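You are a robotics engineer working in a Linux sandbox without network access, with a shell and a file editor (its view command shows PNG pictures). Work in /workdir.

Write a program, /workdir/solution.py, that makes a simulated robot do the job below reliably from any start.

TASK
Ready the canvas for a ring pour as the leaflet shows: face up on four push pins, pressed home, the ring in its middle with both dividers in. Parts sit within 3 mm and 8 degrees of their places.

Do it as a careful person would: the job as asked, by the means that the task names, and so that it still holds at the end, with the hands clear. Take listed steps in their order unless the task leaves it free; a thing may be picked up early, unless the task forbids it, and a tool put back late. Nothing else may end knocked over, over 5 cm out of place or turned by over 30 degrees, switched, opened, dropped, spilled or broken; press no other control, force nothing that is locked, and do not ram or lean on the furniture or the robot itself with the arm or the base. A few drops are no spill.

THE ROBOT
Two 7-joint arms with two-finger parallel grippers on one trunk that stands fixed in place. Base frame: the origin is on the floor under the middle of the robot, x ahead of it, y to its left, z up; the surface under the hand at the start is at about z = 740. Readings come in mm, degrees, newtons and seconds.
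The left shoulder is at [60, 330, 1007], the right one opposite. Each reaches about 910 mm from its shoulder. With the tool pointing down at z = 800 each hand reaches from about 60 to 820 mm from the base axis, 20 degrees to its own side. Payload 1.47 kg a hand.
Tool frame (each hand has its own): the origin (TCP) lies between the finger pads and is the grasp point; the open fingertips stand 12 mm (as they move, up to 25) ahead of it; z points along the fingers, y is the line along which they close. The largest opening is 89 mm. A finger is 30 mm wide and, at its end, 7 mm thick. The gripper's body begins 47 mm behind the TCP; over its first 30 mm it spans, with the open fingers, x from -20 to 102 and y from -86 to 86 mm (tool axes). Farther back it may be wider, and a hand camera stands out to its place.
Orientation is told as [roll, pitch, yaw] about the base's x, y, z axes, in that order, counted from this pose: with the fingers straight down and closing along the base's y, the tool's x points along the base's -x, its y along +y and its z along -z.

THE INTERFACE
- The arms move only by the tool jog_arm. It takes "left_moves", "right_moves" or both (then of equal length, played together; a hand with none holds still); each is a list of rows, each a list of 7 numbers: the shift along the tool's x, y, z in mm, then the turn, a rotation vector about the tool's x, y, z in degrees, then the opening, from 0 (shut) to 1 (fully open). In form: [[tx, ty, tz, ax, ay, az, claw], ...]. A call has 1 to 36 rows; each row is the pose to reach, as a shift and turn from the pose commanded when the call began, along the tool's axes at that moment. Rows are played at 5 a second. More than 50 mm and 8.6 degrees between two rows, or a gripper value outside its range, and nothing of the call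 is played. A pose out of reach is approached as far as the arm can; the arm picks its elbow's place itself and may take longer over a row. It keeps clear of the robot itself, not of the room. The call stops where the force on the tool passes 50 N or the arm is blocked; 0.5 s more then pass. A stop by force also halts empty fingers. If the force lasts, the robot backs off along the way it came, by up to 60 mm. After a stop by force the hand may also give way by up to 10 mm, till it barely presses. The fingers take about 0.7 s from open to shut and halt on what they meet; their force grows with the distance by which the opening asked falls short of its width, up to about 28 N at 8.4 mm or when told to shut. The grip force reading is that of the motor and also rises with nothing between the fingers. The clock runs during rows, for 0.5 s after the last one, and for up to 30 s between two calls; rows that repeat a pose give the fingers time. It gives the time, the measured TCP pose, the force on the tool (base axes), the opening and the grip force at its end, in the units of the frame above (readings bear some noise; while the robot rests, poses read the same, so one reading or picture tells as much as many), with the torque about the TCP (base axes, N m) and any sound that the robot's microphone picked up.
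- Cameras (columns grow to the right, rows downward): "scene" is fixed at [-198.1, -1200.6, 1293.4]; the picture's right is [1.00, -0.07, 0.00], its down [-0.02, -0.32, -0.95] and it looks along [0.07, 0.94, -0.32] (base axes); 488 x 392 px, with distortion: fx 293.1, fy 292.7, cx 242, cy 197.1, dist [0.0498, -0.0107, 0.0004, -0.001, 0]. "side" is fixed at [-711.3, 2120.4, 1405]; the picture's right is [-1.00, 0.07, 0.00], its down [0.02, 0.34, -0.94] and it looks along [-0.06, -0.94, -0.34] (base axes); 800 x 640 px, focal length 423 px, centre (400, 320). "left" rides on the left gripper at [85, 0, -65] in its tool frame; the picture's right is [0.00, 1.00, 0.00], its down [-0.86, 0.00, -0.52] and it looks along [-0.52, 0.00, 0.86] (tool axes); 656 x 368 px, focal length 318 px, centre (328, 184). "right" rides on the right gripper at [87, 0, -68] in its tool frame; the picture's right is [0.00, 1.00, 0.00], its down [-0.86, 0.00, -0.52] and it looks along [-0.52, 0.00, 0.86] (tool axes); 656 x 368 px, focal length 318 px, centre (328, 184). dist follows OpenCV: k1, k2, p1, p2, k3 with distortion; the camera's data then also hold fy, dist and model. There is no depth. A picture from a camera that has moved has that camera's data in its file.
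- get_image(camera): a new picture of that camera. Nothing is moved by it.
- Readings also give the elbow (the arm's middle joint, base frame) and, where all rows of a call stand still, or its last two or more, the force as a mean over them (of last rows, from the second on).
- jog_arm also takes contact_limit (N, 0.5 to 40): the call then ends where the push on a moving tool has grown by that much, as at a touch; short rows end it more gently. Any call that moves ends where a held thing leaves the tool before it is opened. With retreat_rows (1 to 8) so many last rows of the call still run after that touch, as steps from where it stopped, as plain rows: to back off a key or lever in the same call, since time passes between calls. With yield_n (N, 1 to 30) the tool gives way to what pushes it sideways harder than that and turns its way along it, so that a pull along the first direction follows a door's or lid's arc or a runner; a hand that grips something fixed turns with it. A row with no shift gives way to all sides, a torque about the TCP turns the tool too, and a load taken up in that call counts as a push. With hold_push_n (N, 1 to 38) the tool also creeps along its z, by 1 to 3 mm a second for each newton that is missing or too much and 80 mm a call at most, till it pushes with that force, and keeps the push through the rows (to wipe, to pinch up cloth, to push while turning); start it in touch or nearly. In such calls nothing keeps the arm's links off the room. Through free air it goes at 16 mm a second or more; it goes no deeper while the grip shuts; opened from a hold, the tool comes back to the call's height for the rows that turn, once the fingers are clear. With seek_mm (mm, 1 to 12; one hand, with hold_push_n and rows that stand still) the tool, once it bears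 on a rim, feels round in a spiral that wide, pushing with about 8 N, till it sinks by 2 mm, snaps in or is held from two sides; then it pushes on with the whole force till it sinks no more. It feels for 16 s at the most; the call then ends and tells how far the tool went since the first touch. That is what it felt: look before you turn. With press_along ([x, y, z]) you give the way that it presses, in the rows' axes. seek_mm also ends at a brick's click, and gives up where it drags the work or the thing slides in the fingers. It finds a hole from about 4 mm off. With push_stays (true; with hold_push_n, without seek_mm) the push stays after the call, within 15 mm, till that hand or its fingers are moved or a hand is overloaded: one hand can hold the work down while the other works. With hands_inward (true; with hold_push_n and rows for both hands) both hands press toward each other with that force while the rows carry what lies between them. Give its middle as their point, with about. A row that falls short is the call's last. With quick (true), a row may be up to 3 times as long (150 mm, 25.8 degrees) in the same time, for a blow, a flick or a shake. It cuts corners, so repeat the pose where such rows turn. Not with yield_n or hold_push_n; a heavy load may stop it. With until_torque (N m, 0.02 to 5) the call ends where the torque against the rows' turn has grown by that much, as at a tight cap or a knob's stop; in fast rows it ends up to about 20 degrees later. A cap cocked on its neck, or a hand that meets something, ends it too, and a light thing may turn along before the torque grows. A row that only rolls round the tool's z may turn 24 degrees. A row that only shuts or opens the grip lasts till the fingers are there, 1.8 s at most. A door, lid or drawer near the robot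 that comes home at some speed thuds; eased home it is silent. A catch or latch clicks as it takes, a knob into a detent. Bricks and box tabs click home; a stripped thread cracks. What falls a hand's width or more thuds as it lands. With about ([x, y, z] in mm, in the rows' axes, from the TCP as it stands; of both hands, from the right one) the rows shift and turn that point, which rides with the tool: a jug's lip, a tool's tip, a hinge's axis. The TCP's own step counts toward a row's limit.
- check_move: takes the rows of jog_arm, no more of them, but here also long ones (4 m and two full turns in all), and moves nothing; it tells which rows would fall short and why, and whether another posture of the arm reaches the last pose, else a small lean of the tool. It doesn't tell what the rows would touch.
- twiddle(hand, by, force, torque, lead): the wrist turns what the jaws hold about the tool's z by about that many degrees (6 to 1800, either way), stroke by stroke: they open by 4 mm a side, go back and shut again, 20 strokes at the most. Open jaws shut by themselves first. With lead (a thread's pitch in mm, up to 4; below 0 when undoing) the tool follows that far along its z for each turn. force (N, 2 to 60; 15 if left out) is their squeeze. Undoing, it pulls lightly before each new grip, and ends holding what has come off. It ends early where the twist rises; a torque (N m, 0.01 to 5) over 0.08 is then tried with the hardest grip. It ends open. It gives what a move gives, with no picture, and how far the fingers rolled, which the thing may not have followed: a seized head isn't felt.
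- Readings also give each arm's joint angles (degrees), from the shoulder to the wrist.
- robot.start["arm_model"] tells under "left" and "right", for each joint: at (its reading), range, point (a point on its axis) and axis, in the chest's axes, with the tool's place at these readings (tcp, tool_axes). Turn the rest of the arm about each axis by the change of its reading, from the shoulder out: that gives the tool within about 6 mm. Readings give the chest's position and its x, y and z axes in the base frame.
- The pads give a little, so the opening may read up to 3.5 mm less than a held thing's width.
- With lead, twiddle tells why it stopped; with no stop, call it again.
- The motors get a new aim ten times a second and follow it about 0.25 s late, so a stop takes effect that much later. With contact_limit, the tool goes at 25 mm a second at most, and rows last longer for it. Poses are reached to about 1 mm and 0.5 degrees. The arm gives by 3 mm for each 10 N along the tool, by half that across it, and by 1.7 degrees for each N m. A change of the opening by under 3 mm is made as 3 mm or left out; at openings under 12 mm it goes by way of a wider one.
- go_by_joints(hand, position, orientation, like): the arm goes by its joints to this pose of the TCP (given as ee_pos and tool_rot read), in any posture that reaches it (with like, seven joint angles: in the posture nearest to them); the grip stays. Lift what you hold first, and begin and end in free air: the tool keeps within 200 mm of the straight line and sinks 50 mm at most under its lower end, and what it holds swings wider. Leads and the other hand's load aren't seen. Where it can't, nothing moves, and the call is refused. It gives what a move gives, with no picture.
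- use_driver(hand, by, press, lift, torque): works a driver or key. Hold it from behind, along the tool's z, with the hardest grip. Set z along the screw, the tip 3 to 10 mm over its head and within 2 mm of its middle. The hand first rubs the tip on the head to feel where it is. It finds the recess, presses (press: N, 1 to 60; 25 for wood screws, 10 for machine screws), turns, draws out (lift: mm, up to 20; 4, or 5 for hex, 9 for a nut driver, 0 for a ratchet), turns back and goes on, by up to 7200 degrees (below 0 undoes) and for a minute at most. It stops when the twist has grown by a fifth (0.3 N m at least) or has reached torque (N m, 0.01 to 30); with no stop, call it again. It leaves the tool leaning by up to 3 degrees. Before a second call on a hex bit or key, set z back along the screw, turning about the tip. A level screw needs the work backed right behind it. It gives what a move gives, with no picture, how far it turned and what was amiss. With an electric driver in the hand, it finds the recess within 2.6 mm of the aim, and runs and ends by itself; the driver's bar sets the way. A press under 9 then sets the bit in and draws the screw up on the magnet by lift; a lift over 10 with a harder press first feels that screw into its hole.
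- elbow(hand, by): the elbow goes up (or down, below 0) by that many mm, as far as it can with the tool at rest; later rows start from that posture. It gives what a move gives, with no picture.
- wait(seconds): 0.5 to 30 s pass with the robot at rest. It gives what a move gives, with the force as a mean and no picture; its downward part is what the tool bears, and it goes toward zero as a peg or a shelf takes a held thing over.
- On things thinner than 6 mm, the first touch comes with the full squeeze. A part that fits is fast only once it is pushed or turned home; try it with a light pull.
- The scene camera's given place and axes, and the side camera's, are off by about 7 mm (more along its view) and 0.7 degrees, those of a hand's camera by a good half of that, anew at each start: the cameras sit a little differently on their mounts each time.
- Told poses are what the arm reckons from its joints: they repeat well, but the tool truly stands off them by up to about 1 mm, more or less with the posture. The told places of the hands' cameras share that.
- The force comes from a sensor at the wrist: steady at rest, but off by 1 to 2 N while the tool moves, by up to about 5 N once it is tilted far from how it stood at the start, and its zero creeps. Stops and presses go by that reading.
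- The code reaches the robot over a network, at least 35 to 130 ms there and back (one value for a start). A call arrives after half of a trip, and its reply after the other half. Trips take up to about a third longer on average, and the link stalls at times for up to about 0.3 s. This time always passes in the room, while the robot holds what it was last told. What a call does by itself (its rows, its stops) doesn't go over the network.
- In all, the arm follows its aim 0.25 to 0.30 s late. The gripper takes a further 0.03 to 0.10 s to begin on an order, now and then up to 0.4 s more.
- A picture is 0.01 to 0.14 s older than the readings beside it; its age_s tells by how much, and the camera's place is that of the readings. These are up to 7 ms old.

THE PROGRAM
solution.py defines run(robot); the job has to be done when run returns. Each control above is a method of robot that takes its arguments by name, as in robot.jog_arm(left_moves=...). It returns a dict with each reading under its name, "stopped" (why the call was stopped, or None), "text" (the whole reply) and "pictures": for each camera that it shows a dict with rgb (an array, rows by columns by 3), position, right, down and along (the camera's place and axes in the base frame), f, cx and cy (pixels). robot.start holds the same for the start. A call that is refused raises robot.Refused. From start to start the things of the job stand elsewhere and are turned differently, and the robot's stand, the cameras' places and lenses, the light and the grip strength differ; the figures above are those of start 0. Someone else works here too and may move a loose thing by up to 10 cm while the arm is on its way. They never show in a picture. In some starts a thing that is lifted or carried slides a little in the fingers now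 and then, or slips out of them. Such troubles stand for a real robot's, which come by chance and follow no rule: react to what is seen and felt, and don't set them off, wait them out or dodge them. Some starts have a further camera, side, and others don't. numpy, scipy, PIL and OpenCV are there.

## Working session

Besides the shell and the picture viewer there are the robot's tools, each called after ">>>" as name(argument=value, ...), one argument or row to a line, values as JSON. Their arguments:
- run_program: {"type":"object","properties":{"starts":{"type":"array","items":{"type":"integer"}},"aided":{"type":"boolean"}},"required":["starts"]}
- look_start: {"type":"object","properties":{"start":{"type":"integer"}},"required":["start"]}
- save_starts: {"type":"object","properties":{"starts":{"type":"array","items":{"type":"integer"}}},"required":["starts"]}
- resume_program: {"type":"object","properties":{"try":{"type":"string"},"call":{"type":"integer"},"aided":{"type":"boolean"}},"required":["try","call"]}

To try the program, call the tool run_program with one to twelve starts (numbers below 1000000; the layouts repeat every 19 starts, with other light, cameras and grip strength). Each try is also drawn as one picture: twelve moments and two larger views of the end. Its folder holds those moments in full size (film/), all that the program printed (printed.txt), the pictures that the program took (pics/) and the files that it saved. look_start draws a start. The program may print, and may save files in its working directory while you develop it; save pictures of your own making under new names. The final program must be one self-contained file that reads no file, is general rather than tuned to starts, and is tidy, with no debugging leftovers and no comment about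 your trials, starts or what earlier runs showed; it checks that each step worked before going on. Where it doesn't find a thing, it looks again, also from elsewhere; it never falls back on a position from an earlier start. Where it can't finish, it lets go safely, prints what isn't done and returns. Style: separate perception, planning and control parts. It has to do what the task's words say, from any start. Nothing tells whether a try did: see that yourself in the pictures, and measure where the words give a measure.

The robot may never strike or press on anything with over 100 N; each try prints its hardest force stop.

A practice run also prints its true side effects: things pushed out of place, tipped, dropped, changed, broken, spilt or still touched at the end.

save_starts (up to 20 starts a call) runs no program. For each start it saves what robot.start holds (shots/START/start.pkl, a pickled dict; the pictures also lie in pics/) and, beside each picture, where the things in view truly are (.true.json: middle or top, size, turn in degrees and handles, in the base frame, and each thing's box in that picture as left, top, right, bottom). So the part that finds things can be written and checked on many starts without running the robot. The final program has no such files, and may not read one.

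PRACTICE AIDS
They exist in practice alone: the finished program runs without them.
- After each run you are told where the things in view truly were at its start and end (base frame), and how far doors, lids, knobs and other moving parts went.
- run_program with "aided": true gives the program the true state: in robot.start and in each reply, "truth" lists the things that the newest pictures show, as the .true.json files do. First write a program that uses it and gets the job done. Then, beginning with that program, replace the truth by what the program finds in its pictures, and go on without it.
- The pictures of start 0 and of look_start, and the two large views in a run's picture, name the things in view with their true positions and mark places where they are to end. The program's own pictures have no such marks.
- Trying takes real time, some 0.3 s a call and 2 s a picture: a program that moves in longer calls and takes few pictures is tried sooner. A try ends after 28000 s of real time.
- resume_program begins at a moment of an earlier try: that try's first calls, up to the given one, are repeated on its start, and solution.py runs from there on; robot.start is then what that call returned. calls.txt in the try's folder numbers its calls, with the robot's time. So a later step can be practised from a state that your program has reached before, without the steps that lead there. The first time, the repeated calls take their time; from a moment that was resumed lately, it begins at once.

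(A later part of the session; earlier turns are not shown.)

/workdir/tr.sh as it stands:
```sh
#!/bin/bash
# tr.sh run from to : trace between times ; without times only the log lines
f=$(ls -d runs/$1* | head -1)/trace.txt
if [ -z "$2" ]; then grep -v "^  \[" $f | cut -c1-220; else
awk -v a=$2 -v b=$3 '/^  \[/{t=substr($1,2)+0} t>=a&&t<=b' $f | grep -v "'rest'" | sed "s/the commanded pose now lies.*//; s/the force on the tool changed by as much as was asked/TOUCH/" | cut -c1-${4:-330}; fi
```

>>> run_program(
  starts=[1,2,3,4,5,6],
  aided=true,
)

```text
start 1: the program ran to its end; ended at 1080 s after 684 calls; force stops 0; side effects: none; picture: runs/013_start1/film.png
truly, at the start (base frame, mm): primed canvas middle [472.0, 90.0, 755.0], turned -90.0 degrees; pouring ring middle [340.0, -152.0, 769.0], turned -13.0 degrees; pink divider middle [513.0, -100.0, 776.0], turned 0.0 degrees; teal divider middle [513.0, -170.0, 776.0], turned 0.0 degrees; push pin middle [284.0, 155.0, 754.0], turned 170.0 degrees; push pin middle [319.0, 229.0, 755.0], turned 107.0 degrees; push pin middle [471.0, -40.0, 755.0], turned 115.0 degrees; push pin middle [382.0, 414.0, 755.0], turned -150.0 degrees; canvas work board middle [450.0, 90.0, 751.0], turned -90.0 degrees; leaflet middle [766.0, 52.0, 873.0], turned -100.0 degrees
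truly, at the end (base frame, mm): primed canvas middle [473.0, 83.0, 777.0], turned -89.0 degrees; pouring ring middle [474.0, 84.0, 809.0], turned 1.0 degrees; pink divider middle [474.0, 84.0, 818.0], turned -89.0 degrees; teal divider middle [474.0, 84.0, 818.0], turned 1.0 degrees; push pin middle [386.0, 168.0, 762.0], turned 64.0 degrees; push pin middle [560.0, -2.0, 762.0], turned 25.0 degrees; push pin middle [388.0, -4.0, 762.0], turned 101.0 degrees; push pin middle [558.0, 171.0, 762.0], turned 76.0 degrees; teal mailer left inner wall middle [435.0, -581.0, 741.0], turned to 0.0 degrees (shut 90.0, open 0.0); teal mailer left wall top middle [435.0, -615.0, 741.0], turned to 0.0 degrees (shut 90.0, open 0.0); teal mailer left outer wall middle [435.0, -650.0, 741.0], turned to -0.0 degrees (shut 90.0, open 0.0)
truly, parts that move: teal mailer left inner wall turns from 90 (shut) to 0 (open) degrees: 0 at the start, 0 to 0 on the way, 0 at the end; teal mailer left wall top turns from 90 (shut) to 0 (open) degrees: 0 at the start, 0 to 0 on the way, 0 at the end; teal mailer left outer wall turns from 90 (shut) to 0 (open) degrees: -0 at the start, -0 to -0 on the way, -0 at the end
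MISS 220.4 245.5 the right hand didn't reach its aim
MISS 250.2 255.4 the right hand didn't reach its aim
MISS 400.7 364.0 a pin has been moved
MISS 953.0 961.8 the teal divider wasn't seen in its grooves
MISS 965.4 1048.8 a divider isn't in its grooves

start 2: the program ran to its end; ended at 878 s after 563 calls; force stops 0; side effects: none; picture: runs/013_start2/film.png
truly, at the start (base frame, mm): primed canvas middle [472.0, 40.0, 755.0], turned -90.0 degrees; pouring ring middle [364.0, -225.0, 769.0], turned 98.0 degrees; pink divider middle [513.0, -150.0, 776.0], turned 0.0 degrees; teal divider middle [513.0, -220.0, 776.0], turned 0.0 degrees; push pin middle [535.0, 197.0, 755.0], turned 20.0 degrees; push pin middle [433.0, 385.0, 755.0], turned 95.0 degrees; push pin middle [294.0, 116.0, 755.0], turned 167.0 degrees; push pin middle [340.0, 59.0, 755.0], turned -112.0 degrees; canvas work board middle [450.0, 40.0, 751.0], turned -90.0 degrees; leaflet middle [757.0, 36.0, 873.0], turned -81.0 degrees
truly, at the end (base frame, mm): primed canvas middle [469.0, 33.0, 777.0], turned -91.0 degrees; pouring ring middle [471.0, 33.0, 809.0], turned 89.0 degrees; pink divider middle [471.0, 33.0, 818.0], turned -91.0 degrees; teal divider middle [470.0, 34.0, 818.0], turned -1.0 degrees; push pin middle [556.0, 118.0, 762.0], turned 79.0 degrees; push pin middle [384.0, 120.0, 762.0], turned 74.0 degrees; push pin middle [382.0, -53.0, 762.0], turned 101.0 degrees; push pin middle [555.0, -54.0, 762.0], turned 77.0 degrees; teal mailer left inner wall middle [435.0, -631.0, 741.0], turned to 0.0 degrees (shut 90.0, open 0.0); teal mailer left wall top middle [435.0, -665.0, 741.0], turned to 0.0 degrees (shut 90.0, open 0.0); teal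 mailer left outer wall middle [435.0, -700.0, 741.0], turned to -0.0 degrees (shut 90.0, open 0.0)
truly, parts that move: teal mailer left inner wall turns from 90 (shut) to 0 (open) degrees: 0 at the start, 0 to 0 on the way, 0 at the end; teal mailer left wall top turns from 90 (shut) to 0 (open) degrees: 0 at the start, 0 to 0 on the way, 0 at the end; teal mailer left outer wall turns from 90 (shut) to 0 (open) degrees: -0 at the start, -0 to -0 on the way, -0 at the end
MISS 727.8 739.1 the pink divider wasn't seen in its grooves
MISS 742.7 777.5 the pink divider wasn't found

start 3: the program ran to its end; ended at 804 s after 500 calls; force stops 0; side effects: none; picture: runs/013_start3/film.png
truly, at the start (base frame, mm): primed canvas middle [465.0, -21.0, 755.0], turned -89.0 degrees; pouring ring middle [459.0, -337.0, 769.0], turned -6.0 degrees; pink divider middle [507.0, -211.0, 776.0], turned 1.0 degrees; teal divider middle [508.0, -281.0, 776.0], turned 1.0 degrees; push pin middle [351.0, 307.0, 755.0], turned 118.0 degrees; push pin middle [388.0, 200.0, 755.0], turned -148.0 degrees; push pin middle [453.0, 330.0, 755.0], turned 37.0 degrees; push pin middle [445.0, 286.0, 755.0], turned 62.0 degrees; canvas work board middle [443.0, -22.0, 751.0], turned -89.0 degrees; leaflet middle [733.0, 117.0, 873.0], turned -90.0 degrees
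truly, at the end (base frame, mm): primed canvas middle [465.0, -32.0, 777.0], turned -90.0 degrees; pouring ring middle [459.0, -337.0, 769.0], turned -6.0 degrees; pink divider middle [507.0, -211.0, 776.0], turned 1.0 degrees; teal divider middle [508.0, -281.0, 776.0], turned 1.0 degrees; push pin middle [551.0, -118.0, 762.0], turned 81.0 degrees; push pin middle [379.0, -118.0, 762.0], turned 102.0 degrees; teal mailer left inner wall middle [435.0, -631.0, 741.0], turned to 0.0 degrees (shut 90.0, open 0.0); teal mailer left wall top middle [435.0, -665.0, 741.0], turned to 0.0 degrees (shut 90.0, open 0.0); teal mailer left outer wall middle [435.0, -700.0, 741.0], turned to -0.0 degrees (shut 90.0, open 0.0); teal mailer left front ear middle [348.0, -710.0, 741.0], turned to -0.0 degrees (shut 90.0, open 0.0); teal mailer left back ear middle [522.0, -710.0, 741.0], turned to 0.0 degrees (shut 90.0, open 0.0)
truly, parts that move: teal mailer left inner wall turns from 90 (shut) to 0 (open) degrees: 0 at the start, 0 to 0 on the way, 0 at the end; teal mailer left wall top turns from 90 (shut) to 0 (open) degrees: 0 at the start, 0 to 0 on the way, 0 at the end; teal mailer left outer wall turns from 90 (shut) to 0 (open) degrees: -0 at the start, -0 to -0 on the way, -0 at the end; teal mailer left front ear turns from 90 (shut) to 0 (open) degrees: -0 at the start, -0 to -0 on the way, -0 at the end; teal mailer left back ear turns from 90 (shut) to 0 (open) degrees: 0 at the start, 0 to 0 on the way, 0 at the end; teal mailer left lid wing turns from 90 (shut) to 0 (open) degrees: 0 at the start, 0 to 0 on the way, 0 at the end
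MISS 653.2 675.6 the ring is no longer where it was seen
MISS 679.2 706.0 the ring is no longer where it was seen
MISS 709.4 733.8 the ring is no longer where it was seen
MISS 737.2 764.0 the ring is no longer where it was seen
MISS 767.4 791.9 the ring is no longer where it was seen
not done standing the ring in the canvas's middle the ring is no longer where it was seen

start 4: the program ran to its end; ended at 674 s after 466 calls; force stops 0; side effects: pour pin3 is still touched; picture: runs/013_start4/film.png
truly, at the start (base frame, mm): primed canvas middle [465.0, 82.0, 755.0], turned -91.0 degrees; pouring ring middle [324.0, -160.0, 769.0], turned -170.0 degrees; pink divider middle [504.0, -109.0, 776.0], turned -1.0 degrees; teal divider middle [503.0, -179.0, 776.0], turned -1.0 degrees; push pin middle [330.0, 342.0, 755.0], turned -109.0 degrees; push pin middle [320.0, 47.0, 755.0], turned -107.0 degrees; push pin middle [496.0, 407.0, 755.0], turned -154.0 degrees; push pin middle [327.0, 108.0, 755.0], turned 109.0 degrees; canvas work board middle [443.0, 82.0, 751.0], turned -91.0 degrees
truly, at the end (base frame, mm): primed canvas middle [462.0, 83.0, 755.0], turned -91.0 degrees; pouring ring middle [324.0, -160.0, 769.0], turned -170.0 degrees; pink divider middle [504.0, -109.0, 776.0], turned -1.0 degrees; teal divider middle [503.0, -179.0, 776.0], turned -1.0 degrees; push pin middle [377.0, 170.0, 770.0], turned 54.0 degrees; push pin middle [547.0, -5.0, 770.0], turned 80.0 degrees; push pin middle [550.0, 168.0, 770.0], turned 113.0 degrees; push pin middle [97.0, 17.0, 149.0], turned 134.0 degrees; teal mailer left inner wall middle [435.0, -581.0, 741.0], turned to 0.0 degrees (shut 90.0, open 0.0); teal mailer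 left wall top middle [435.0, -615.0, 741.0], turned to 0.0 degrees (shut 90.0, open 0.0); teal mailer left outer wall middle [435.0, -650.0, 741.0], turned to -0.0 degrees (shut 90.0, open 0.0); teal mailer left front ear middle [349.0, -660.0, 741.0], turned to -0.0 degrees (shut 90.0, open 0.0)
truly, parts that move: teal mailer left inner wall turns from 90 (shut) to 0 (open) degrees: 0 at the start, 0 to 0 on the way, 0 at the end; teal mailer left wall top turns from 90 (shut) to 0 (open) degrees: 0 at the start, 0 to 0 on the way, 0 at the end; teal mailer left outer wall turns from 90 (shut) to 0 (open) degrees: -0 at the start, -0 to -0 on the way, -0 at the end; teal mailer left front ear turns from 90 (shut) to 0 (open) degrees: -0 at the start, -0 to -0 on the way, -0 at the end
MISS 125.8 97.4 a pin has been moved
MISS 202.5 228.4 the right hand didn't reach its aim
MISS 233.0 238.3 the right hand didn't reach its aim
MISS 242.8 247.1 the right hand didn't reach its aim
MISS 251.7 255.7 the right hand didn't reach its aim
MISS 299.8 266.6 the left hand was stopped on its way
MISS 519.2 501.2 no loose pin was found
MISS 549.8 525.7 a pin is no longer where it was seen
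MISS 574.2 557.7 no loose pin was found
MISS 602.9 580.7 a pin is no longer where it was seen
MISS 628.5 610.9 no loose pin was found
MISS 659.8 635.8 a pin is no longer where it was seen
not done the pin at the near right corner a pin is no longer where it was seen

start 5: the program ran to its end; ended at 1217 s after 791 calls; force stops 0; side effects: none; picture: runs/013_start5/film.png
truly, at the start (base frame, mm): primed canvas middle [472.0, -60.0, 755.0], turned -90.0 degrees; pouring ring middle [433.0, -279.0, 769.0], turned -152.0 degrees; pink divider middle [513.0, -250.0, 776.0], turned 0.0 degrees; teal divider middle [513.0, -320.0, 776.0], turned 0.0 degrees; push pin middle [603.0, 62.0, 755.0], turned -30.0 degrees; push pin middle [475.0, 273.0, 755.0], turned 117.0 degrees; push pin middle [468.0, 98.0, 755.0], turned 83.0 degrees; push pin middle [586.0, 163.0, 755.0], turned 173.0 degrees; canvas work board middle [450.0, -60.0, 751.0], turned -90.0 degrees
truly, at the end (base frame, mm): primed canvas middle [472.0, -67.0, 777.0], turned -90.0 degrees; pouring ring middle [472.0, -66.0, 809.0], turned -179.0 degrees; pink divider middle [471.0, -65.0, 818.0], turned -89.0 degrees; teal divider middle [471.0, -65.0, 818.0], turned 1.0 degrees; push pin middle [385.0, 19.0, 762.0], turned -175.0 degrees; push pin middle [386.0, -153.0, 762.0], turned 80.0 degrees; push pin middle [558.0, 20.0, 762.0], turned -130.0 degrees; teal mailer left inner wall middle [435.0, -731.0, 741.0], turned to 0.0 degrees (shut 90.0, open 0.0); teal mailer left wall top middle [435.0, -765.0, 741.0], turned to 0.0 degrees (shut 90.0, open 0.0); teal mailer left outer wall middle [435.0, -800.0, 741.0], turned to -0.0 degrees (shut 90.0, open 0.0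)
truly, parts that move: teal mailer left inner wall turns from 90 (shut) to 0 (open) degrees: 0 at the start, 0 to 0 on the way, 0 at the end; teal mailer left outer wall turns from 90 (shut) to 0 (open) degrees: -0 at the start, -0 to -0 on the way, -0 at the end; teal mailer left wall top turns from 90 (shut) to 0 (open) degrees: 0 at the start, 0 to 0 on the way, 0 at the end
MISS 128.8 106.3 a pin has been moved
MISS 281.3 282.5 the pin has slid in the fingers
MISS 840.9 852.2 the pink divider wasn't seen in its grooves
MISS 855.8 889.0 the pink divider wasn't found
MISS 892.3 921.9 the pink divider wasn't found
MISS 1005.0 1046.3 a divider isn't in its grooves
MISS 1050.1 1070.2 a divider isn't in its grooves
MISS 1073.9 1094.1 a divider isn't in its grooves
MISS 1097.7 1117.6 a divider isn't in its grooves
MISS 1121.3 1205.2 a divider isn't in its grooves
not done checking the ring and its dividers a divider isn't in its grooves

start 6: the program ran to its end; ended at 862 s after 573 calls; force stops 0; side effects: none; picture: runs/013_start6/film.png
truly, at the start (base frame, mm): primed canvas middle [516.0, -128.0, 755.0], turned -89.0 degrees; pouring ring middle [558.0, -478.0, 769.0], turned -179.0 degrees; pink divider middle [559.0, -317.0, 776.0], turned 1.0 degrees; teal divider middle [560.0, -387.0, 776.0], turned 1.0 degrees; push pin middle [589.0, 187.0, 755.0], turned 90.0 degrees; push pin middle [502.0, 190.0, 755.0], turned 115.0 degrees; push pin middle [367.0, 22.0, 755.0], turned -139.0 degrees; push pin middle [380.0, 87.0, 755.0], turned -127.0 degrees; canvas work board middle [494.0, -128.0, 751.0], turned -89.0 degrees; leaflet middle [803.0, -101.0, 873.0], turned -96.0 degrees
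truly, at the end (base frame, mm): primed canvas middle [515.0, -137.0, 778.0], turned -89.0 degrees; pouring ring middle [516.0, -136.0, 810.0], turned -179.0 degrees; pink divider middle [516.0, -135.0, 818.0], turned -89.0 degrees; teal divider middle [560.0, -387.0, 776.0], turned 1.0 degrees; push pin middle [428.0, -52.0, 762.0], turned 77.0 degrees; push pin middle [603.0, -221.0, 762.0], turned 98.0 degrees; push pin middle [431.0, -225.0, 762.0], turned 84.0 degrees; teal mailer left inner wall middle [485.0, -781.0, 741.0], turned to 0.0 degrees (shut 90.0, open 0.0); teal mailer left wall top middle [485.0, -815.0, 741.0], turned to 0.0 degrees (shut 90.0, open 0.0); teal mailer left front ear middle [399.0, -860.0, 741.0], turned to -0.0 degrees (shut 90.0, open 0.0); teal mailer left outer wall middle [485.0, -850.0, 741.0], turned to -0.0 degrees (shut 90.0, open 0.0)
truly, parts that move: teal mailer left inner wall turns from 90 (shut) to 0 (open) degrees: 0 at the start, 0 to 0 on the way, 0 at the end; teal mailer left wall top turns from 90 (shut) to 0 (open) degrees: 0 at the start, 0 to 0 on the way, 0 at the end; teal mailer left front ear turns from 90 (shut) to 0 (open) degrees: -0 at the start, -0 to -0 on the way, -0 at the end; teal mailer left outer wall turns from 90 (shut) to 0 (open) degrees: -0 at the start, -0 to -0 on the way, -0 at the end; teal mailer left back ear turns from 90 (shut) to 0 (open) degrees: 0 at the start, 0 to 0 on the way, 0 at the end; teal mailer left lid wing turns from 90 (shut) to 0 (open) degrees: 0 at the start, 0 to 0 on the way, 0 at the end
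MISS 706.2 717.2 the pink divider wasn't seen in its grooves
MISS 720.9 753.5 the pink divider wasn't found
MISS 756.9 786.1 the pink divider wasn't found
MISS 789.4 818.6 the pink divider wasn't found
MISS 822.0 851.1 the pink divider wasn't found
not done putting the pink divider in the pink divider wasn't found
```

```bash
cd /workdir && ./tr.sh 013_start4 | cut -c1-200 | head -120
```

```text
calibrated left [464.23  81.71 763.68] -0.7294958615844384 0.9972222222222222 [ 0.43  1.03  6.3  -0.04 -0.25 -0.02  0.  ]
calibrated right [464.72  81.98 763.79] -0.3649661116361068 0.9944444444444445 [-3.18 -5.85  2.1   0.13 -0.07 -0.15  0.  ]
calibrated left [464.22  81.69 763.68] -0.5472309866102726 0.9972222222222222 [ 0.2   1.09  6.31 -0.03 -0.2  -0.19  0.  ]
calibrated right [464.72  81.99 763.79] -0.5472309866102726 0.9944444444444445 [-2.93 -5.79  2.08  0.14 -0.12  0.02  0.  ]
block 0.9812958240509033 [447.26 312.   758.  ] -0.38985746437556906
spot ring 0.62103736 0.46689011376566125 [ 324.01 -158.74  791.7 ]
pink [ 504.38 -108.99  806.  ] 0.7222871189563398
teal [ 502.46 -176.82  805.94] 0.9147370315176003
CHECKPOINT 1 94.8
frame [464.69  81.66 764.  ] -0.47274509090531264 0.875
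spots [array([330.35, 110.59, 755.45]), array([333.08, 338.71, 755.45]), array([494.83, 401.29, 755.45])]
pin [325.81 344.49 756.05] [-0.76  0.64  0.11] 0.9
block [447.23 311.48 758.  ] -0.5610198196763909 0.6805555555555556
passing grip 30.0 0.0
last look 1.6263032587282567e-19 [ -0.04 -12.02   7.35]
MISS a pin has been moved
frame [464.85  81.64 764.  ] -0.5698096868766136 0.875
spots [array([330.69, 110.33, 755.45]), array([495.93, 401.75, 755.45]), array([409.75, 379.11, 755.45])]
pin [495.32 410.6  756.34] [-0.07  0.99  0.1 ] 0.87
block [447.13 311.12 758.  ] -0.41542725060455105 0.6666666666666666
passing grip 30.0 0.0
last look 0.9355576038360596 [-0.52  0.34 -0.31]
held left [-11.72   0.11  15.83] [ 0.99  0.04 -0.15] change [-1.56  0.16 -2.27] [0.05 3.13 1.89] 0.77
depth 13.0
frame [464.18  81.98 764.  ] -0.4218966757329741 0.5833333333333334
held right [-1.87  0.04 32.63] [-0.01 -0.01  1.  ] change [-0.83  0.01  0.01] [ 0.11 -0.26  0.26] 0.85
tip off [0.44 0.32 2.32]
pressed 14.4 10.482359016470355 True
CHECKPOINT 2 225.3
MISS the right hand didn't reach its aim
MISS in recovery the right hand didn't reach its aim
MISS the right hand didn't reach its aim
MISS the right hand didn't reach its aim
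MISS the right hand didn't reach its aim
frame [463.66  80.31 764.  ] -0.483193850192418 0.8611111111111112
spots [array([330.23, 110.31, 755.45]), array([409.77, 379.47, 755.45])]
pin [322.77 105.11 755.49] [-0.76 -0.64  0.11] 0.88
pin [323.48  46.91 754.14] [1.   0.07 0.06] 0.86
block [447.13 311.12 758.  ] -0.41542725060455105 0.0
passing grip 30.0 0.0
last look 0.9324960112571716 [ 0.6  -0.13  0.31]
MISS the left hand was stopped on its way
frame [463.5   80.43 764.  ] -0.5283720149659336 0.875
spots [array([409.22, 379.51, 755.45])]
pin [401.73 383.72 756.49] [-0.84  0.53  0.11] 0.93
block [447.39 311.24 758.  ] -0.5353547820213757 0.7986111111111112
passing grip 30.0 0.0
last look 0.9255173206329346 [-0.32  0.2  -0.31]
held left [-10.65  -0.12  18.49] [ 1.   -0.04 -0.09] change [-0.81 -0.23  0.62] [ 4.84 -1.42 -2.78] 0.78
depth 13.0
frame [463.09  80.48 764.  ] -0.5429088344507927 0.5277777777777778
held right [ 0.46  0.23 33.36] [ 0. -0.  1.] change [-0.51 -0.16  0.78] [ 0.47  0.12 -0.29] 0.84
tip off [ 0.61 -0.11  2.5 ]
pressed 13.0 10.700384712866708 True
CHECKPOINT 3 396.6
frame [462.46  82.95 764.  ] -0.7294888613368795 0.8472222222222222
frame [462.44  82.19 764.  ] -0.6928046286261069 0.8888888888888888
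spots [array([314.6 ,  46.16, 755.45])]
pin [323.57  47.74 755.04] [0.99 0.08 0.11] 0.95
block [447.39 311.24 758.  ] -0.5353547820213757 0.0
passing grip 30.0 0.0
last look 0.9328863620758057 [-0.37 -0.03  0.31]
held left [-12.09  -0.01  16.09] [ 0.99  0.02 -0.11] change [-1.6  -0.03 -1.24] [18.39  0.76 -0.56] 0.69
depth 13.0
frame [461.67  83.21 764.  ] -0.7027994387479146 0.4583333333333333
held right [-1.15  0.23 33.75] [-0.   -0.01  1.  ] change [-0.89 -0.18  0.6 ] [ 0.41 -0.06 17.65] 0.76
tip off [-0.09 -0.18  2.71]
pressed 13.899999999999999 10.591296715315366 True
CHECKPOINT 4 495.0
frame [462.24  82.75 764.  ] -0.8185080847893237 0.8333333333333334
frame [462.42  81.9  764.  ] -0.6918764381156434 0.8611111111111112
frame [461.84  82.79 764.  ] -0.70322278042502 0.9027777777777778
frame [462.18  82.93 764.  ] -0.8630579517364303 0.875
MISS no loose pin was found
frame [462.33  82.41 764.  ] -0.8197502382251273 0.8055555555555556
frame [461.91  82.05 764.  ] -0.7269787834084331 0.8611111111111112
frame [462.19  82.83 764.  ] -0.7169248446196158 0.9027777777777778
frame [462.05  82.75 764.  ] -0.904046487819209 0.8611111111111112
spots [array([ 521.72, -114.39,  755.45]), array([ 494.37, -114.59,  755.45])]
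MISS a pin is no longer where it was seen
frame [461.86  82.56 764.  ] -0.7821594170582385 0.8194444444444444
frame [462.25  82.21 764.  ] -0.7301925116727495 0.8611111111111112
frame [462.15  82.96 764.  ] -0.7492128278834507 0.9027777777777778
frame [462.    82.76 764.  ] -0.850595863111837 0.8888888888888888
MISS no loose pin was found
frame [461.9  82.6 764. ] -0.8361010543188048 0.8194444444444444
frame [462.13  82.09 764.  ] -0.746411238988549 0.8611111111111112
frame [462.02  82.59 764.  ] -0.7373436410290783 0.9027777777777778
frame [462.21  82.77 764.  ] -0.8476651490556396 0.875
spots [array([ 522.63, -114.65,  755.45]), array([ 491.3 , -114.73,  755.45])]
MISS a pin is no longer where it was seen
frame [462.05  82.54 764.  ] -0.8093602461103522 0.8333333333333334
frame [462.1   81.59 764.  ] -0.7918476663122678 0.875
frame [462.05  82.75 764.  ] -0.7257880721318386 0.9027777777777778
frame [462.1   82.99 764.  ] -0.8337846414780657 0.8611111111111112
MISS no loose pin was found
frame [462.38  82.7  764.  ] -0.8789569415390494 0.8055555555555556
frame [462.2  82.2 764. ] -0.6904923921786869 0.8611111111111112
frame [461.94  82.92 764.  ] -0.7066453475000463 0.8888888888888888
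frame [462.09  82.88 764.  ] -0.864965443231281 0.875
spots [array([ 521.59, -114.87,  755.45]), array([ 494.25, -113.52,  755.45])]
MISS a pin is no longer where it was seen
   TRUTH primed canvas [462.0, 83.0, 755.0] -91.0 0 [746.0, 764.0]
   TRUTH pouring ring [324.0, -160.0, 769.0] -170.0 0 [746.0, 792.0]
   TRUTH pink divider [504.0, -109.0, 776.0] -1.0 0 [746.0, 806.0]
   TRUTH teal divider [503.0, -179.0, 776.0] -1.0 0 [746.0, 806.0]
   TRUTH push pin [377.0, 170.0, 770.0] 54.0 1 [754.0, 786.0]
   TRUTH push pin [547.0, -5.0, 770.0] 80.0 1 [754.0, 786.0]
   TRUTH push pin [550.0, 168.0, 770.0] 113.0 0 [754.0, 786.0]
   TRUTH push pin [97.0, 17.0, 149.0] 134.0 94 [137.0, 161.0]
```

```bash
cd /workdir && ./tr.sh 013_start4 195 305 300
```

```text
  [195.9] l n6  at [552.1, 260.7, 878.2] [-0.1, -37.9, -89.6] F [-0.2, -1.2, 0.8] T [0.23, -0.04, 0.01] w 88.7 0.1 q [16, 16, -25, 117, 50, 65, 52] lag  
  [196.7] l n1  at [552.9, 261.0, 865.0] [0.0, -38.0, -89.6] F [-0.1, -1.0, 0.7] T [0.18, 0.0, 0.01] w 88.7 0.0 q [16, 18, -24, 117, 51, 64, 51] lag  
  [199.3] r n10  at [550.7, 166.1, 844.9] [0.2, 0.6, 90.1] F [0.3, 0.1, 0.0] T [-0.02, 0.04, 0.02] w 15.6 25.9 q [47, 57, -5, 50, 4, 73, 133] lag  
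  [200.3] r n1  at [550.5, 165.5, 821.0] [0.3, 0.5, 90.1] F [0.0, -0.1, 0.0] T [0.01, 0.01, 0.03] w 15.6 24.5 q [47, 58, -5, 52, 4, 69, 133] lag  
frame [464.18  81.98 764.  ] -0.4218966757329741 0.5833333333333334
held right [-1.87  0.04 32.63] [-0.01 -0.01  1.  ] change [-0.83  0.01  0.01] [ 0.11 -0.26  0.26] 0.85
  [203.6] r n1  at [552.0, 166.7, 817.4] [0.3, 0.5, 90.1] F [0.2, -0.2, 0.3] T [0.03, 0.03, 0.01] w 15.6 24.7 q [47, 58, -5, 51, 4, 69, 133] lag  
  [204.4] r n1  at [550.7, 165.8, 813.7] [0.3, 0.6, 89.6] F [0.3, -0.2, 0.0] T [0.02, 0.03, 0.02] w 15.6 24.7 q [47, 58, -5, 53, 4, 69, 133] lag  
  [205.3] r n1  at [552.0, 166.5, 810.3] [0.3, 0.5, 90.1] F [0.1, -0.1, -0.1] T [0.01, 0.01, 0.02] w 15.6 24.2 q [47, 59, -5, 52, 4, 69, 133] lag  
tip off [0.44 0.32 2.32]
  [206.3] r n2  at [551.9, 166.7, 808.9] [0.3, 0.5, 90.1] F [0.2, -0.3, 0.0] T [0.04, 0.02, 0.03] w 15.6 25.6 q [47, 59, -5, 52, 4, 69, 133] lag  
  [207.3] r n2  at [551.1, 165.9, 807.3] [0.3, 0.5, 90.1] F [0.6, 0.2, 0.4] T [0.03, -0.02, 0.02] w 15.6 25.1 q [47, 59, -5, 53, 4, 68, 133] lag  
  [208.5] r n2  at [551.3, 166.4, 806.3] [0.4, 1.0, 90.1] F [-1.3, -0.5, 3.0] T [-0.01, 0.06, 0.02] w 15.6 25.0 q [47, 60, -5, 51, 4, 69, 133] lag  
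  [209.5] r n2  at [552.0, 166.1, 805.5] [0.5, 0.6, 89.6] F [-1.7, -1.2, 4.2] T [-0.02, 0.07, 0.03] w 15.6 24.5 q [47, 59, -5, 52, 4, 68, 133] lag  
  [210.5] r n2  at [552.0, 166.2, 805.0] [0.5, 0.5, 90.1] F [-1.5, -1.6, 5.7] T [-0.02, 0.06, 0.03] w 15.6 25.2 q [47, 59, -5, 52, 4, 68, 133] lag  
  [211.5] r n2  at [551.8, 166.4, 804.1] [0.4, 0.5, 90.1] F [-0.4, -1.5, 6.0] T [-0.01, 0.06, 0.02] w 15.6 24.7 q [47, 59, -5, 52, 4, 68, 133] lag  
  [212.5] r n2  at [551.6, 166.7, 803.9] [0.2, 0.7, 90.1] F [-0.7, -0.8, 7.4] T [0.03, 0.06, 0.03] w 15.6 25.5 q [47, 59, -5, 52, 4, 68, 133] lag  
  [213.5] r n2  at [551.8, 166.5, 803.4] [0.1, 0.6, 90.1] F [-1.0, -0.4, 9.6] T [0.04, 0.07, 0.02] w 15.6 25.0 q [47, 59, -5, 53, 4, 68, 133] lag  
  [214.5] r n2  at [551.9, 166.1, 803.2] [0.2, 0.1, 89.6] F [0.0, -0.2, 10.5] T [0.02, 0.0, 0.03] w 15.6 25.8 q [47, 59, -5, 54, 4, 67, 133] lag  
  [215.5] r n2  at [551.9, 166.5, 802.9] [0.2, 0.6, 90.1] F [-0.8, -0.2, 11.9] T [-0.01, -0.02, 0.03] w 15.6 24.8 q [47, 59, -5, 52, 4, 68, 133] lag  
  [216.5] r n2  at [551.7, 166.4, 802.4] [0.0, 0.5, 90.1] F [0.5, 0.6, 13.6] T [0.02, -0.02, 0.03] w 15.6 24.6 q [47, 59, -5, 53, 4, 67, 133] lag  
  [217.5] r n2  at [551.7, 166.4, 802.0] [0.0, 0.5, 90.1] F [-0.1, 0.1, 14.9] T [0.03, -0.04, 0.03] w 15.6 24.8 q [47, 59, -5, 53, 4, 67, 133] lag  
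  [218.5] r n2  at [551.3, 165.7, 801.5] [0.2, 0.6, 89.6] F [0.3, 0.1, 16.7] T [0.05, -0.03, 0.02] w 15.6 25.0 q [48, 59, -5, 53, 4, 67, 133] lag  
  [219.5] r n2  at [551.4, 165.4, 797.5] [0.5, 0.5, 90.1] F [0.7, 0.1, 14.3] T [0.01, 0.03, 0.03] w 15.6 24.4 q [47, 60, -5, 53, 4, 67, 133] lag  heard: snap
pressed 14.4 10.482359016470355 True
  [221.3] r n6  at [550.2, 164.7, 797.7] [0.5, 0.6, 90.1] F [1.5, 0.2, 2.3] T [0.04, -0.02, 0.02] w 15.6 24.7 q [47, 59, -5, 54, 4, 67, 133] lag  
  [222.9] r n4  at [549.6, 164.6, 797.1] [0.5, 0.6, 90.1] F [0.2, -0.3, -0.1] T [0.05, 0.02, 0.02] w 31.6 0.0 q [47, 59, -5, 54, 4, 67, 133] lag  
  [224.3] r n4  at [549.3, 164.7, 842.0] [0.5, 0.6, 90.1] F [0.3, -0.3, 0.1] T [0.05, 0.05, 0.01] w 31.6 0.1 q [47, 56, -5, 51, 4, 72, 133] lag  
CHECKPOINT 2 225.3
  [227.6] r n6  at [547.5, 163.2, 948.9] [0.3, 0.4, 90.5] F [-0.1, -0.3, 0.2] T [0.05, -0.01, 0.02] w 31.6 0.1 q [47, 60, -7, 27, 6, 92, 133] lag  
  [228.4] r n3  at [547.6, 163.2, 948.9] [0.3, 0.4, 90.5] F [0.0, -0.2, 0.0] T [0.03, 0.0, 0.02] w 31.6 0.1 q [47, 60, -7, 27, 6, 92, 133] lag  
MISS the right hand didn't reach its aim
  [230.2] l n6  at [552.3, 261.8, 863.8] [0.0, -37.5, -89.6] F [-0.1, -1.2, 0.6] T [0.2, -0.01, 0.01] w 88.7 0.1 q [16, 18, -24, 117, 51, 63, 51] lag  
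  [231.6] l n4  at [552.3, 261.9, 863.8] [0.0, -37.4, -89.6] F [0.0, -0.9, 0.4] T [0.15, 0.0, 0.0] w 88.7 0.0 q [16, 18, -24, 117, 51, 63, 51] lag  
  [233.0] l n4  at [552.2, 289.7, 900.0] [0.0, -37.4, -89.6] F [-0.3, -1.0, 0.4] T [0.16, -0.03, 0.02] w 88.7 0.1 q [14, 15, -26, 115, 47, 68, 53] lag  
  [234.8] r n6  at [547.4, 163.2, 948.8] [0.2, 0.4, 90.5] F [-0.2, -0.4, 0.1] T [0.05, -0.04, 0.02] w 31.6 0.2 q [47, 59, -7, 30, 6, 91, 133] lag  
  [236.2] r n4  at [547.4, 163.2, 948.8] [0.2, 0.4, 90.5] F [0.0, -0.2, 0.1] T [0.04, 0.0, 0.02] w 31.6 0.2 q [47, 59, -7, 30, 6, 91, 133] lag  
  [237.2] r n4  at [547.1, 162.8, 955.6] [0.1, 0.3, 90.5] F [-0.2, 0.0, 0.0] T [0.0, -0.02, 0.02] w 31.6 0.0 q [46, 64, -6, 19, 5, 96, 133] lag  
MISS in recovery the right hand didn't reach its aim
  [238.3] r n3  at [545.9, 160.6, 965.8] [0.0, 0.1, 90.5] F [0.0, -0.2, 0.5] T [0.03, 0.0, 0.03] w 31.6 0.1 q [46, 63, -5, 19, 4, 97, 133] lag  
MISS the right hand didn't reach its aim
  [240.1] l n6  at [552.5, 290.2, 898.8] [0.0, -36.9, -89.6] F [-0.1, -0.8, 0.5] T [0.14, -0.01, 0.0] w 88.7 0.0 q [14, 15, -26, 115, 47, 68, 53] lag  
  [241.5] l n4  at [552.5, 290.2, 898.9] [0.0, -36.9, -89.6] F [-0.3, -1.1, 0.4] T [0.17, -0.03, 0.02] w 88.7 0.1 q [14, 15, -26, 115, 47, 68, 53] lag  
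  [242.8] l n4  at [552.7, 317.8, 935.5] [0.0, -36.9, -89.6] F [-0.1, -1.1, 0.5] T [0.18, 0.0, 0.0] w 88.7 0.1 q [12, 13, -28, 111, 43, 74, 55] lag  
  [244.7] r n6  at [545.7, 160.8, 965.3] [0.0, 0.2, 90.5] F [0.3, -0.3, 0.0] T [0.04, 0.04, 0.02] w 31.6 0.1 q [46, 63, -5, 19, 4, 97, 133] lag  
  [246.1] r n4  at [545.7, 160.8, 965.3] [0.0, 0.2, 90.5] F [0.3, -0.4, 0.2] T [0.06, 0.04, 0.02] w 31.6 0.1 q [46, 63, -5, 19, 4, 97, 133] lag  
  [247.1] r n2  at [543.6, 160.0, 973.7] [-0.1, 0.1, 90.5] F [0.0, -0.2, -0.1] T [0.02, 0.0, 0.03] w 31.6 0.2 q [46, 59, -4, 24, 4, 95, 134] lag  
MISS the right hand didn't reach its aim
  [248.9] l n6  at [553.9, 318.8, 934.5] [0.0, -36.4, -89.6] F [-0.2, -1.1, 0.6] T [0.19, -0.03, 0.01] w 88.7 0.0 q [12, 13, -28, 111, 43, 74, 55] lag  
  [250.3] l n4  at [553.8, 318.8, 934.5] [0.0, -36.5, -89.6] F [-0.3, -1.0, 0.8] T [0.19, -0.04, 0.01] w 88.7 0.0 q [12, 13, -28, 111, 43, 74, 55] lag  
  [251.7] l n4  at [553.1, 345.6, 970.6] [0.0, -36.4, -89.5] F [-0.3, -0.9, 0.4] T [0.15, -0.04, 0.02] w 88.7 0.0 q [10, 12, -29, 106, 41, 80, 56] lag  
  [253.5] r n6  at [543.6, 160.0, 973.4] [0.0, 0.1, 90.5] F [0.1, -0.3, -0.1] T [0.04, 0.02, 0.02] w 31.6 0.0 q [46, 60, -4, 24, 4, 96, 134] lag  
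  [254.9] r n4  at [543.6, 160.1, 973.4] [0.0, 0.1, 90.5] F [0.0, -0.2, 0.0] T [0.03, 0.01, 0.03] w 31.6 0.0 q [46, 60, -4, 24, 4, 96, 134] lag  
  [255.7] r n2  at [543.3, 158.3, 979.2] [-0.1, 0.0, 90.5] F [0.1, -0.2, 0.0] T [0.03, 0.02, 0.02] w 31.6 0.1 q [46, 58, -3, 25, 3, 95, 134] lag  
MISS the right hand didn't reach its aim
  [257.5] l n6  at [554.1, 346.9, 969.8] [-0.1, -36.0, -89.6] F [-0.3, -1.2, 0.5] T [0.19, -0.03, 0.02] w 88.7 0.0 q [10, 12, -29, 106, 40, 80, 56] lag  
  [258.9] l n4  at [554.0, 346.9, 969.8] [-0.1, -36.0, -89.6] F [-0.3, -1.1, 0.7] T [0.2, -0.04, 0.02] w 88.7 0.1 q [10, 12, -29, 106, 40, 80, 56] lag  
  [260.7] r n6  at [543.4, 158.3, 979.3] [-0.1, 0.0, 90.5] F [0.2, -0.1, 0.0] T [0.03, 0.03, 0.01] w 31.6 0.1 q [46, 58, -3, 25, 3, 95, 134] lag  
  [262.1] r n4  at [543.4, 158.3, 979.3] [-0.1, 0.0, 90.5] F [0.2, -0.2, 0.0] T [0.03, 0.03, 0.03] w 31.6 0.1 q [46, 58, -3, 25, 3, 95, 134] lag  
  [266.6] r n19  at [378.1, -347.6, 1059.4] [-0.3, 9.9, 179.8] F [0.0, 0.2, 0.1] T [-0.03, 0.0, 0.02] w 31.6 0.1 q [27, -44, -22, 138, -17, 74, 13] lag  
  [271.8] l n23  at [427.5, 251.5, 1073.7] [-0.2, 31.0, 179.8] F [0.6, 0.3, -0.4] T [-0.05, 0.05, -0.04] w 88.7 0.2 q [17, -43, -1, 147, -12, 47, 22] lag  
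frame [463.66  80.31 764.  ] -0.483193850192418 0.8611111111111112
spots [array([330.23, 110.31, 755.45]), array([409.77, 379.47, 755.45])]
  [275.8] l n10  at [319.6, 104.2, 849.9] [-0.2, 15.0, -149.9] F [0.4, 0.6, -0.6] T [-0.08, 0.04, -0.01] w 88.7 0.1 q [11, -18, 37, 155, -6, 36, 83] lag  
  [283.6] l n30  at [336.9, 122.4, 849.7] [0.8, 14.5, 62.5] F [-0.3, -0.3, 0.4] T [0.05, -0.06, 0.0] w 88.7 0.0 q [39, -12, -9, 151, 18, 42, -101] lag  
  [284.4] l n1  at [337.3, 122.3, 849.9] [0.1, 14.7, 60.1] F [-0.6, -0.2, 0.0] T [0.03, -0.08, 0.01] w 88.7 0.1 q [39, -12, -10, 151, 18, 42, -104] lag  
pin [322.77 105.11 755.49] [-0.76 -0.64  0.11] 0.88
pin [323.48  46.91 754.14] [1.   0.07 0.06] 0.86
block [447.13 311.12 758.  ] -0.41542725060455105 0.0
passing grip 30.0 0.0
  [287.8] l n2  at [337.6, 122.9, 879.0] [0.0, 14.6, 60.1] F [-0.1, -0.4, 0.3] T [0.06, -0.03, -0.01] w 88.7 0.0 q [38, -16, -9, 150, 16, 47, -101] lag  
  [289.4] l n5  at [315.9, 99.2, 878.8] [0.3, 0.1, 40.1] F [-0.1, 0.4, 0.0] T [-0.07, -0.01, 0.0] w 45.2 0.1 q [41, -16, 0, 149, 0, 47, -98] lag  
  [290.6] l n3  at [315.6, 99.6, 812.0] [0.3, -0.1, 40.2] F [-0.2, 0.5, 0.0] T [-0.08, -0.03, 0.0] w 45.2 0.1 q [41, -6, 1, 153, 0, 33, -97] lag  
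last look 0.9324960112571716 [ 0.6  -0.13  0.31]
  [293.1] l n1  at [314.9, 99.1, 802.3] [0.2, -0.2, 40.2] F [-0.2, 0.5, 0.0] T [-0.07, -0.02, 0.0] w 30.3 0.1 q [41, -5, 1, 154, 0, 31, -97] lag  
  [293.9] l n1  at [315.0, 98.0, 795.3] [-0.2, 0.2, 39.7] F [0.2, 0.3, 0.3] T [-0.06, 0.03, 0.0] w 30.3 0.0 q [41, -3, 1, 154, 0, 29, -98] lag  
  [296.1] l n8 {'contact_limit': 4.0} at [314.5, 99.0, 772.4] [-0.2, 0.2, 39.7] F [-0.2, 0.4, -0.1] T [-0.07, -0.03, -0.01] w 30.3 0.0 q [41, 0, 1, 155, 0, 24, -98] lag  
  [297.7] l n4  at [314.4, 99.0, 772.4] [-0.2, 0.2, 39.7] F [0.1, 0.4, 0.0] T [-0.06, 0.02, -0.01] w 18.4 25.0 q [41, 0, 1, 155, 0, 24, -98] lag  
  [299.3] l n5  at [314.3, 98.6, 858.5] [-0.2, 0.1, 39.7] F [0.2, 0.2, 0.0] T [-0.03, 0.04, -0.02] w 16.7 2.1 q [40, -14, 1, 151, 0, 42, -98] lag  
  [299.8] l n28  at [315.2, 98.6, 858.3] [-0.2, 0.2, 40.2] F [0.2, 0.5, -0.1] T [-0.07, 0.03, -0.01] w 0.0 19.0 q [40, -14, 1, 151, 0, 42, -98] lag  heard: thud | stopped in row 1 (left hand): the held thing left the tool; the commanded pose is now the measured one
MISS the left hand was stopped on its way
  [301.6] l n6  at [315.2, 98.6, 858.2] [-0.2, 0.2, 40.2] F [-0.3, 0.4, 0.0] T [-0.06, -0.05, -0.01] w 0.0 19.5 q [40, -14, 1, 151, 0, 42, -98] lag  heard: thud
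  [303.0] l n4  at [315.2, 98.7, 858.2] [-0.2, 0.2, 40.2] F [-0.2, 0.5, -0.3] T [-0.09, -0.01, -0.01] w 0.0 18.9 q [40, -14, 1, 151, 0, 42, -98] lag  
  [304.4] l n4  at [315.0, 99.0, 903.2] [-0.2, 0.1, 40.2] F [-0.2, 0.4, -0.5] T [-0.07, -0.02, 0.0] w 0.0 18.8 q [40, -19, 1, 148, 0, 51, -98] lag  
```

```bash
cd /workdir && ./tr.sh 013_start6 | cut -c1-200 | grep -v "^frame\|^block" | head -90; ./tr.sh 013_start3 | sed -n '/CHECKPOINT 6/,$p' | head -20
```

```text
calibrated left [ 516.   -128.32  764.17] 1.0060715352345044 0.9972222222222222 [-0.4   0.07 -0.67  0.32 -0.16 -0.09 -0.  ]
calibrated right [ 515.47 -127.85  764.73] 0.7826793904143483 0.9972222222222222 [-0.17 -0.36 -8.96 -0.04 -0.21 -0.12 -0.  ]
calibrated left [ 516.01 -128.32  764.17] 0.8943754628244264 0.9972222222222222 [-0.25  0.03 -0.68  0.32 -0.19  0.02 -0.  ]
calibrated right [ 515.46 -127.84  764.73] 0.8943754628244264 0.9972222222222222 [-0.32 -0.4  -8.97 -0.04 -0.18 -0.22 -0.  ]
spot ring 0.7022954 0.5049570700970255 [ 558.24 -476.73  791.74]
pink [ 560.22 -317.33  806.01] 0.7384972759949622
teal [ 559.82 -385.59  805.96] 0.9097475214373721
CHECKPOINT 1 101.7
spots [array([495.99, 189.86, 755.45]), array([583.71, 188.23, 755.45]), array([382.76,  82.64, 755.45]), array([361.41,  24.32, 755.45])]
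pin [506.45 190.54 755.42] [0.99 0.06 0.1 ] 0.83
passing grip 30.0 0.0
last look 0.9211236238479614 [-0.42  0.49  0.33]
held left [-11.1    0.14  17.99] [ 1.    0.   -0.07] change [-0.79  0.12 -0.12] [21.36 -1.5  -1.86] 0.65
depth 13.0
held right [ 1.26 -0.11 33.32] [0.01 0.   1.  ] change [0.72 0.21 0.02] [-0.06  0.3   1.19] 0.84
tip off [0.45 0.71 2.89]
pressed 11.6 9.313943147750138 True
CHECKPOINT 2 186.4
spots [array([583.99, 188.58, 755.45]), array([381.97,  82.84, 755.45]), array([362.  ,  24.52, 755.45])]
pin [593.1  186.01 753.83] [ 0.93 -0.36  0.08] 0.9
passing grip 30.0 1.6
last look 0.9263572096824646 [-0.73  0.29  0.63]
held left [-6.78  0.1  16.56] [ 1.    0.01 -0.07] change [-0.84  0.09 -1.33] [-8.75 -0.54  1.18] 0.78
depth 9.966635399345792
held right [ 1.14  0.05 36.08] [-0.    0.01  1.  ] change [ 0.16 -0.34  0.17] [-0.57 -0.19  1.21] 0.81
tip off [-0.08  0.45  3.14]
pressed 12.3 9.145832441069501 True
CHECKPOINT 3 279.6
spots [array([382.53,  82.5 , 755.45]), array([361.48,  24.04, 755.45])]
pin [378.12  91.06 755.64] [-0.53  0.84  0.09] 0.86
pin [371.03  19.68 755.15] [ 0.88 -0.47  0.07] 0.92
passing grip 30.0 0.0
last look 0.9285879731178284 [-0.43 -0.28 -0.  ]
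held left [-9.5  -0.1  18.34] [ 1.    0.   -0.08] change [-0.23 -0.15  0.62] [13.52 -0.86 -0.92] 0.79
depth 12.931774904950336
held right [ 0.13 -0.36 32.51] [ 0.04 -0.01  1.  ] change [ 0.3  -0.01 -0.08] [ 0.65  2.47 -2.11] 0.76
tip off [0.4  0.72 2.53]
pressed 10.5 10.175900138264069 True
CHECKPOINT 4 377.8
spots [array([361.63,  23.83, 755.45])]
pin [371.06  19.95 755.36] [ 0.88 -0.46  0.08] 0.89
passing grip 30.0 0.0
last look 0.925598680973053 [-0.  0.  0.]
held left [-10.92  -0.15  18.05] [ 1.    0.   -0.08] change [-1.03 -0.19  0.33] [12.05 -0.3  -0.77] 0.74
depth 13.0
held right [ 1.2   0.09 32.45] [0.04 0.02 1.  ] change [ 0.7   0.35 -0.35] [-1.03  1.88 -1.71] 0.75
tip off [-0.16  0.37  2.25]
pressed 1.1 9.848075718376208 True
CHECKPOINT 5 467.1
canvas False 0.8319016098976135 [ 510.69 -129.43  764.  ] 0.2652531687301861 0.8888888888888888
canvas False 0.3586450219154358 [ 748.46 -251.53  764.  ] 1.2593403275527526 0.1388888888888889
canvas True 0.9863000512123108 [ 515.15 -136.93  786.05] 1.1691862748817303 1.0
CHECKPOINT 6 554.1
canvas False 0.35756900906562805 [ 748.7  -251.52  764.  ] 1.3500254141652057 0.1388888888888889
canvas True 0.9861306548118591 [ 515.24 -136.95  786.05] 1.1678746922160483 1.0
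spot ring 0.016175676 0.0 [ 602.64 -183.55  832.05]
spot ring 0.69853044 0.4957381368553469 [ 558.05 -477.37  791.72]
ring [ 556.14 -477.38  788.23] 0.44 grooves 0.26 -1.9171879829607386
ring error [  33.96 -341.19    2.18] -3.0850626751767862
last look 0.8670775294303894 [ 0.93 -1.51 -0.28]
face [ 515.59 -136.97  786.05] 1.1552980384131672 0.9305555555555556
ring [ 517.07 -136.08  830.24] 0.87 grooves 2.02 3.9440434386933525
shown pink [[np.float64(0.0), np.float64(0.0)], [np.float64(0.0), np.float64(0.0)]] 0.0 [0. 0. 0.]
shown teal [[np.float64(0.0), np.float64(0.0)], [np.float64(0.0), np.float64(0.0)]] 0.0 [0. 0. 0.]
ring error [ 1.49  0.86 44.19] 2.7887454002801846
last look 0.9606872797012329 [-0.47 -0.13  0.29]
face [ 515.5  -136.8   786.05] 1.1566637030728313 0.9305555555555556
ring [ 516.59 -136.07  830.66] 0.87 grooves 1.87 0.4461365063351963
shown pink [[np.float64(0.0), np.float64(0.0)], [np.float64(0.0), np.float64(0.0)]] 0.0 [0. 0. 0.]
shown teal [[np.float64(0.0), np.float64(0.0)], [np.float64(0.0), np.float64(0.0)]] 0.0 [0. 0. 0.]
ring error [ 1.1   0.71 44.61] -0.7105271967376368
CHECKPOINT 7 642.0
ring error [ 1.1   0.71 44.61] -0.7105271967376368
plate [ 558.93 -317.24  806.47] [ 1.    0.01 -0.01] [-0.01 -0.   -1.  ] 0.9418589441581066
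held right [ 0.33 -0.62 13.37] [ 0.01 -0.    1.  ] change [ 0.04 -0.62  0.37] [0.04 0.37 0.95] 0.89
ring [ 516.81 -136.21  831.81] 0.75 grooves 2.58 0.2712274459321285
off [-0.31 -0.09 12.96] [-0.18  0.06  0.08]
short 1.9444403324351924
face [ 515.56 -137.01  786.05] 1.164627967154061 0.9305555555555556
ring [ 516.52 -136.1   830.77] 0.88 grooves 1.46 1.0859299698353242
shown pink [[np.float64(1.0), np.float64(1.0)], [np.float64(1.0), np.float64(0.5)]] 0.36198738983470713 [0.2  0.05 3.04]
shown teal [[np.float64(0.0), np.float64(0.0)], [np.float64(0.0), np.float64(0.0)]] 0.0 [0. 0. 0.]
MISS the pink divider wasn't seen in its grooves
canvas False 0.35676518082618713 [ 591.12 -245.27  764.  ] -5.912607988095049 0.20833333333333334
canvas True 0.9846177101135254 [ 515.23 -137.15  786.05] 1.1436899474126117 1.0
spot ring 0.6652925 0.5184704671010683 [ 516.41 -136.32  831.68]
face [ 515.59 -137.04  786.05] 1.1275704807653288 0.9375
ring [ 516.6  -136.27  830.64] 0.87 grooves 2.17 1.0345359409219237
shown pink [[np.float64(1.0), np.float64(1.0)], [np.float64(1.0), np.float64(0.5)]] 0.2543999432963902 [-0.19  0.17  2.49]
shown teal [[np.float64(0.0), np.float64(0.0)], [np.float64(0.0), np.float64(0.0)]] 0.0 [0. 0. 0.]
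CHECKPOINT 6 659.3
canvas False 0.3692292273044586 [695.25 213.61 764.  ] -0.07322477251370069 0.041666666666666664
canvas True 0.9886137247085571 [464.27 -30.69 786.05] -0.6342331982495412 0.8472222222222222
spot ring 0.01901264 0.0 [377.67 -77.29 832.05]
spot ring 0.5446714 0.387192642657002 [ 457.27 -334.66  791.77]
ring [ 456.72 -336.21  791.82] 0.31 grooves 0.25 -12.051768035963695
MISS the ring is no longer where it was seen
canvas False 0.3716125786304474 [695.55 213.33 764.  ] -0.420106834261 0.09722222222222222
canvas True 0.9878714680671692 [464.21 -30.83 786.05] -0.650635176761109 0.7777777777777778
spot ring 0.021856869 0.0 [377.61 -75.43 832.05]
spot ring 0.56460667 0.3747813611881989 [ 457.37 -334.77  791.76]
ring [ 459.43 -336.04  800.47] 0.3 grooves 2.43 -6.779900181508068
MISS the ring is no longer where it was seen
canvas False 0.37157657742500305 [695.44 213.74 764.  ] -0.047356648622534546 0.05555555555555555
canvas True 0.988056480884552 [464.42 -30.8  786.05] -0.5962404069445402 0.8055555555555556
spot ring 0.01835189 0.0 [377.82 -75.4  832.05]
spot ring 0.55587554 0.38963718905777905 [ 457.47 -334.42  791.76]
ring [ 457.07 -335.84  791.79] 0.33 grooves 0.81 -11.389127444757543
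MISS the ring is no longer where it was seen
canvas False 0.37060415744781494 [695.14 213.92 764.  ] 0.5015756222908424 0.125
```

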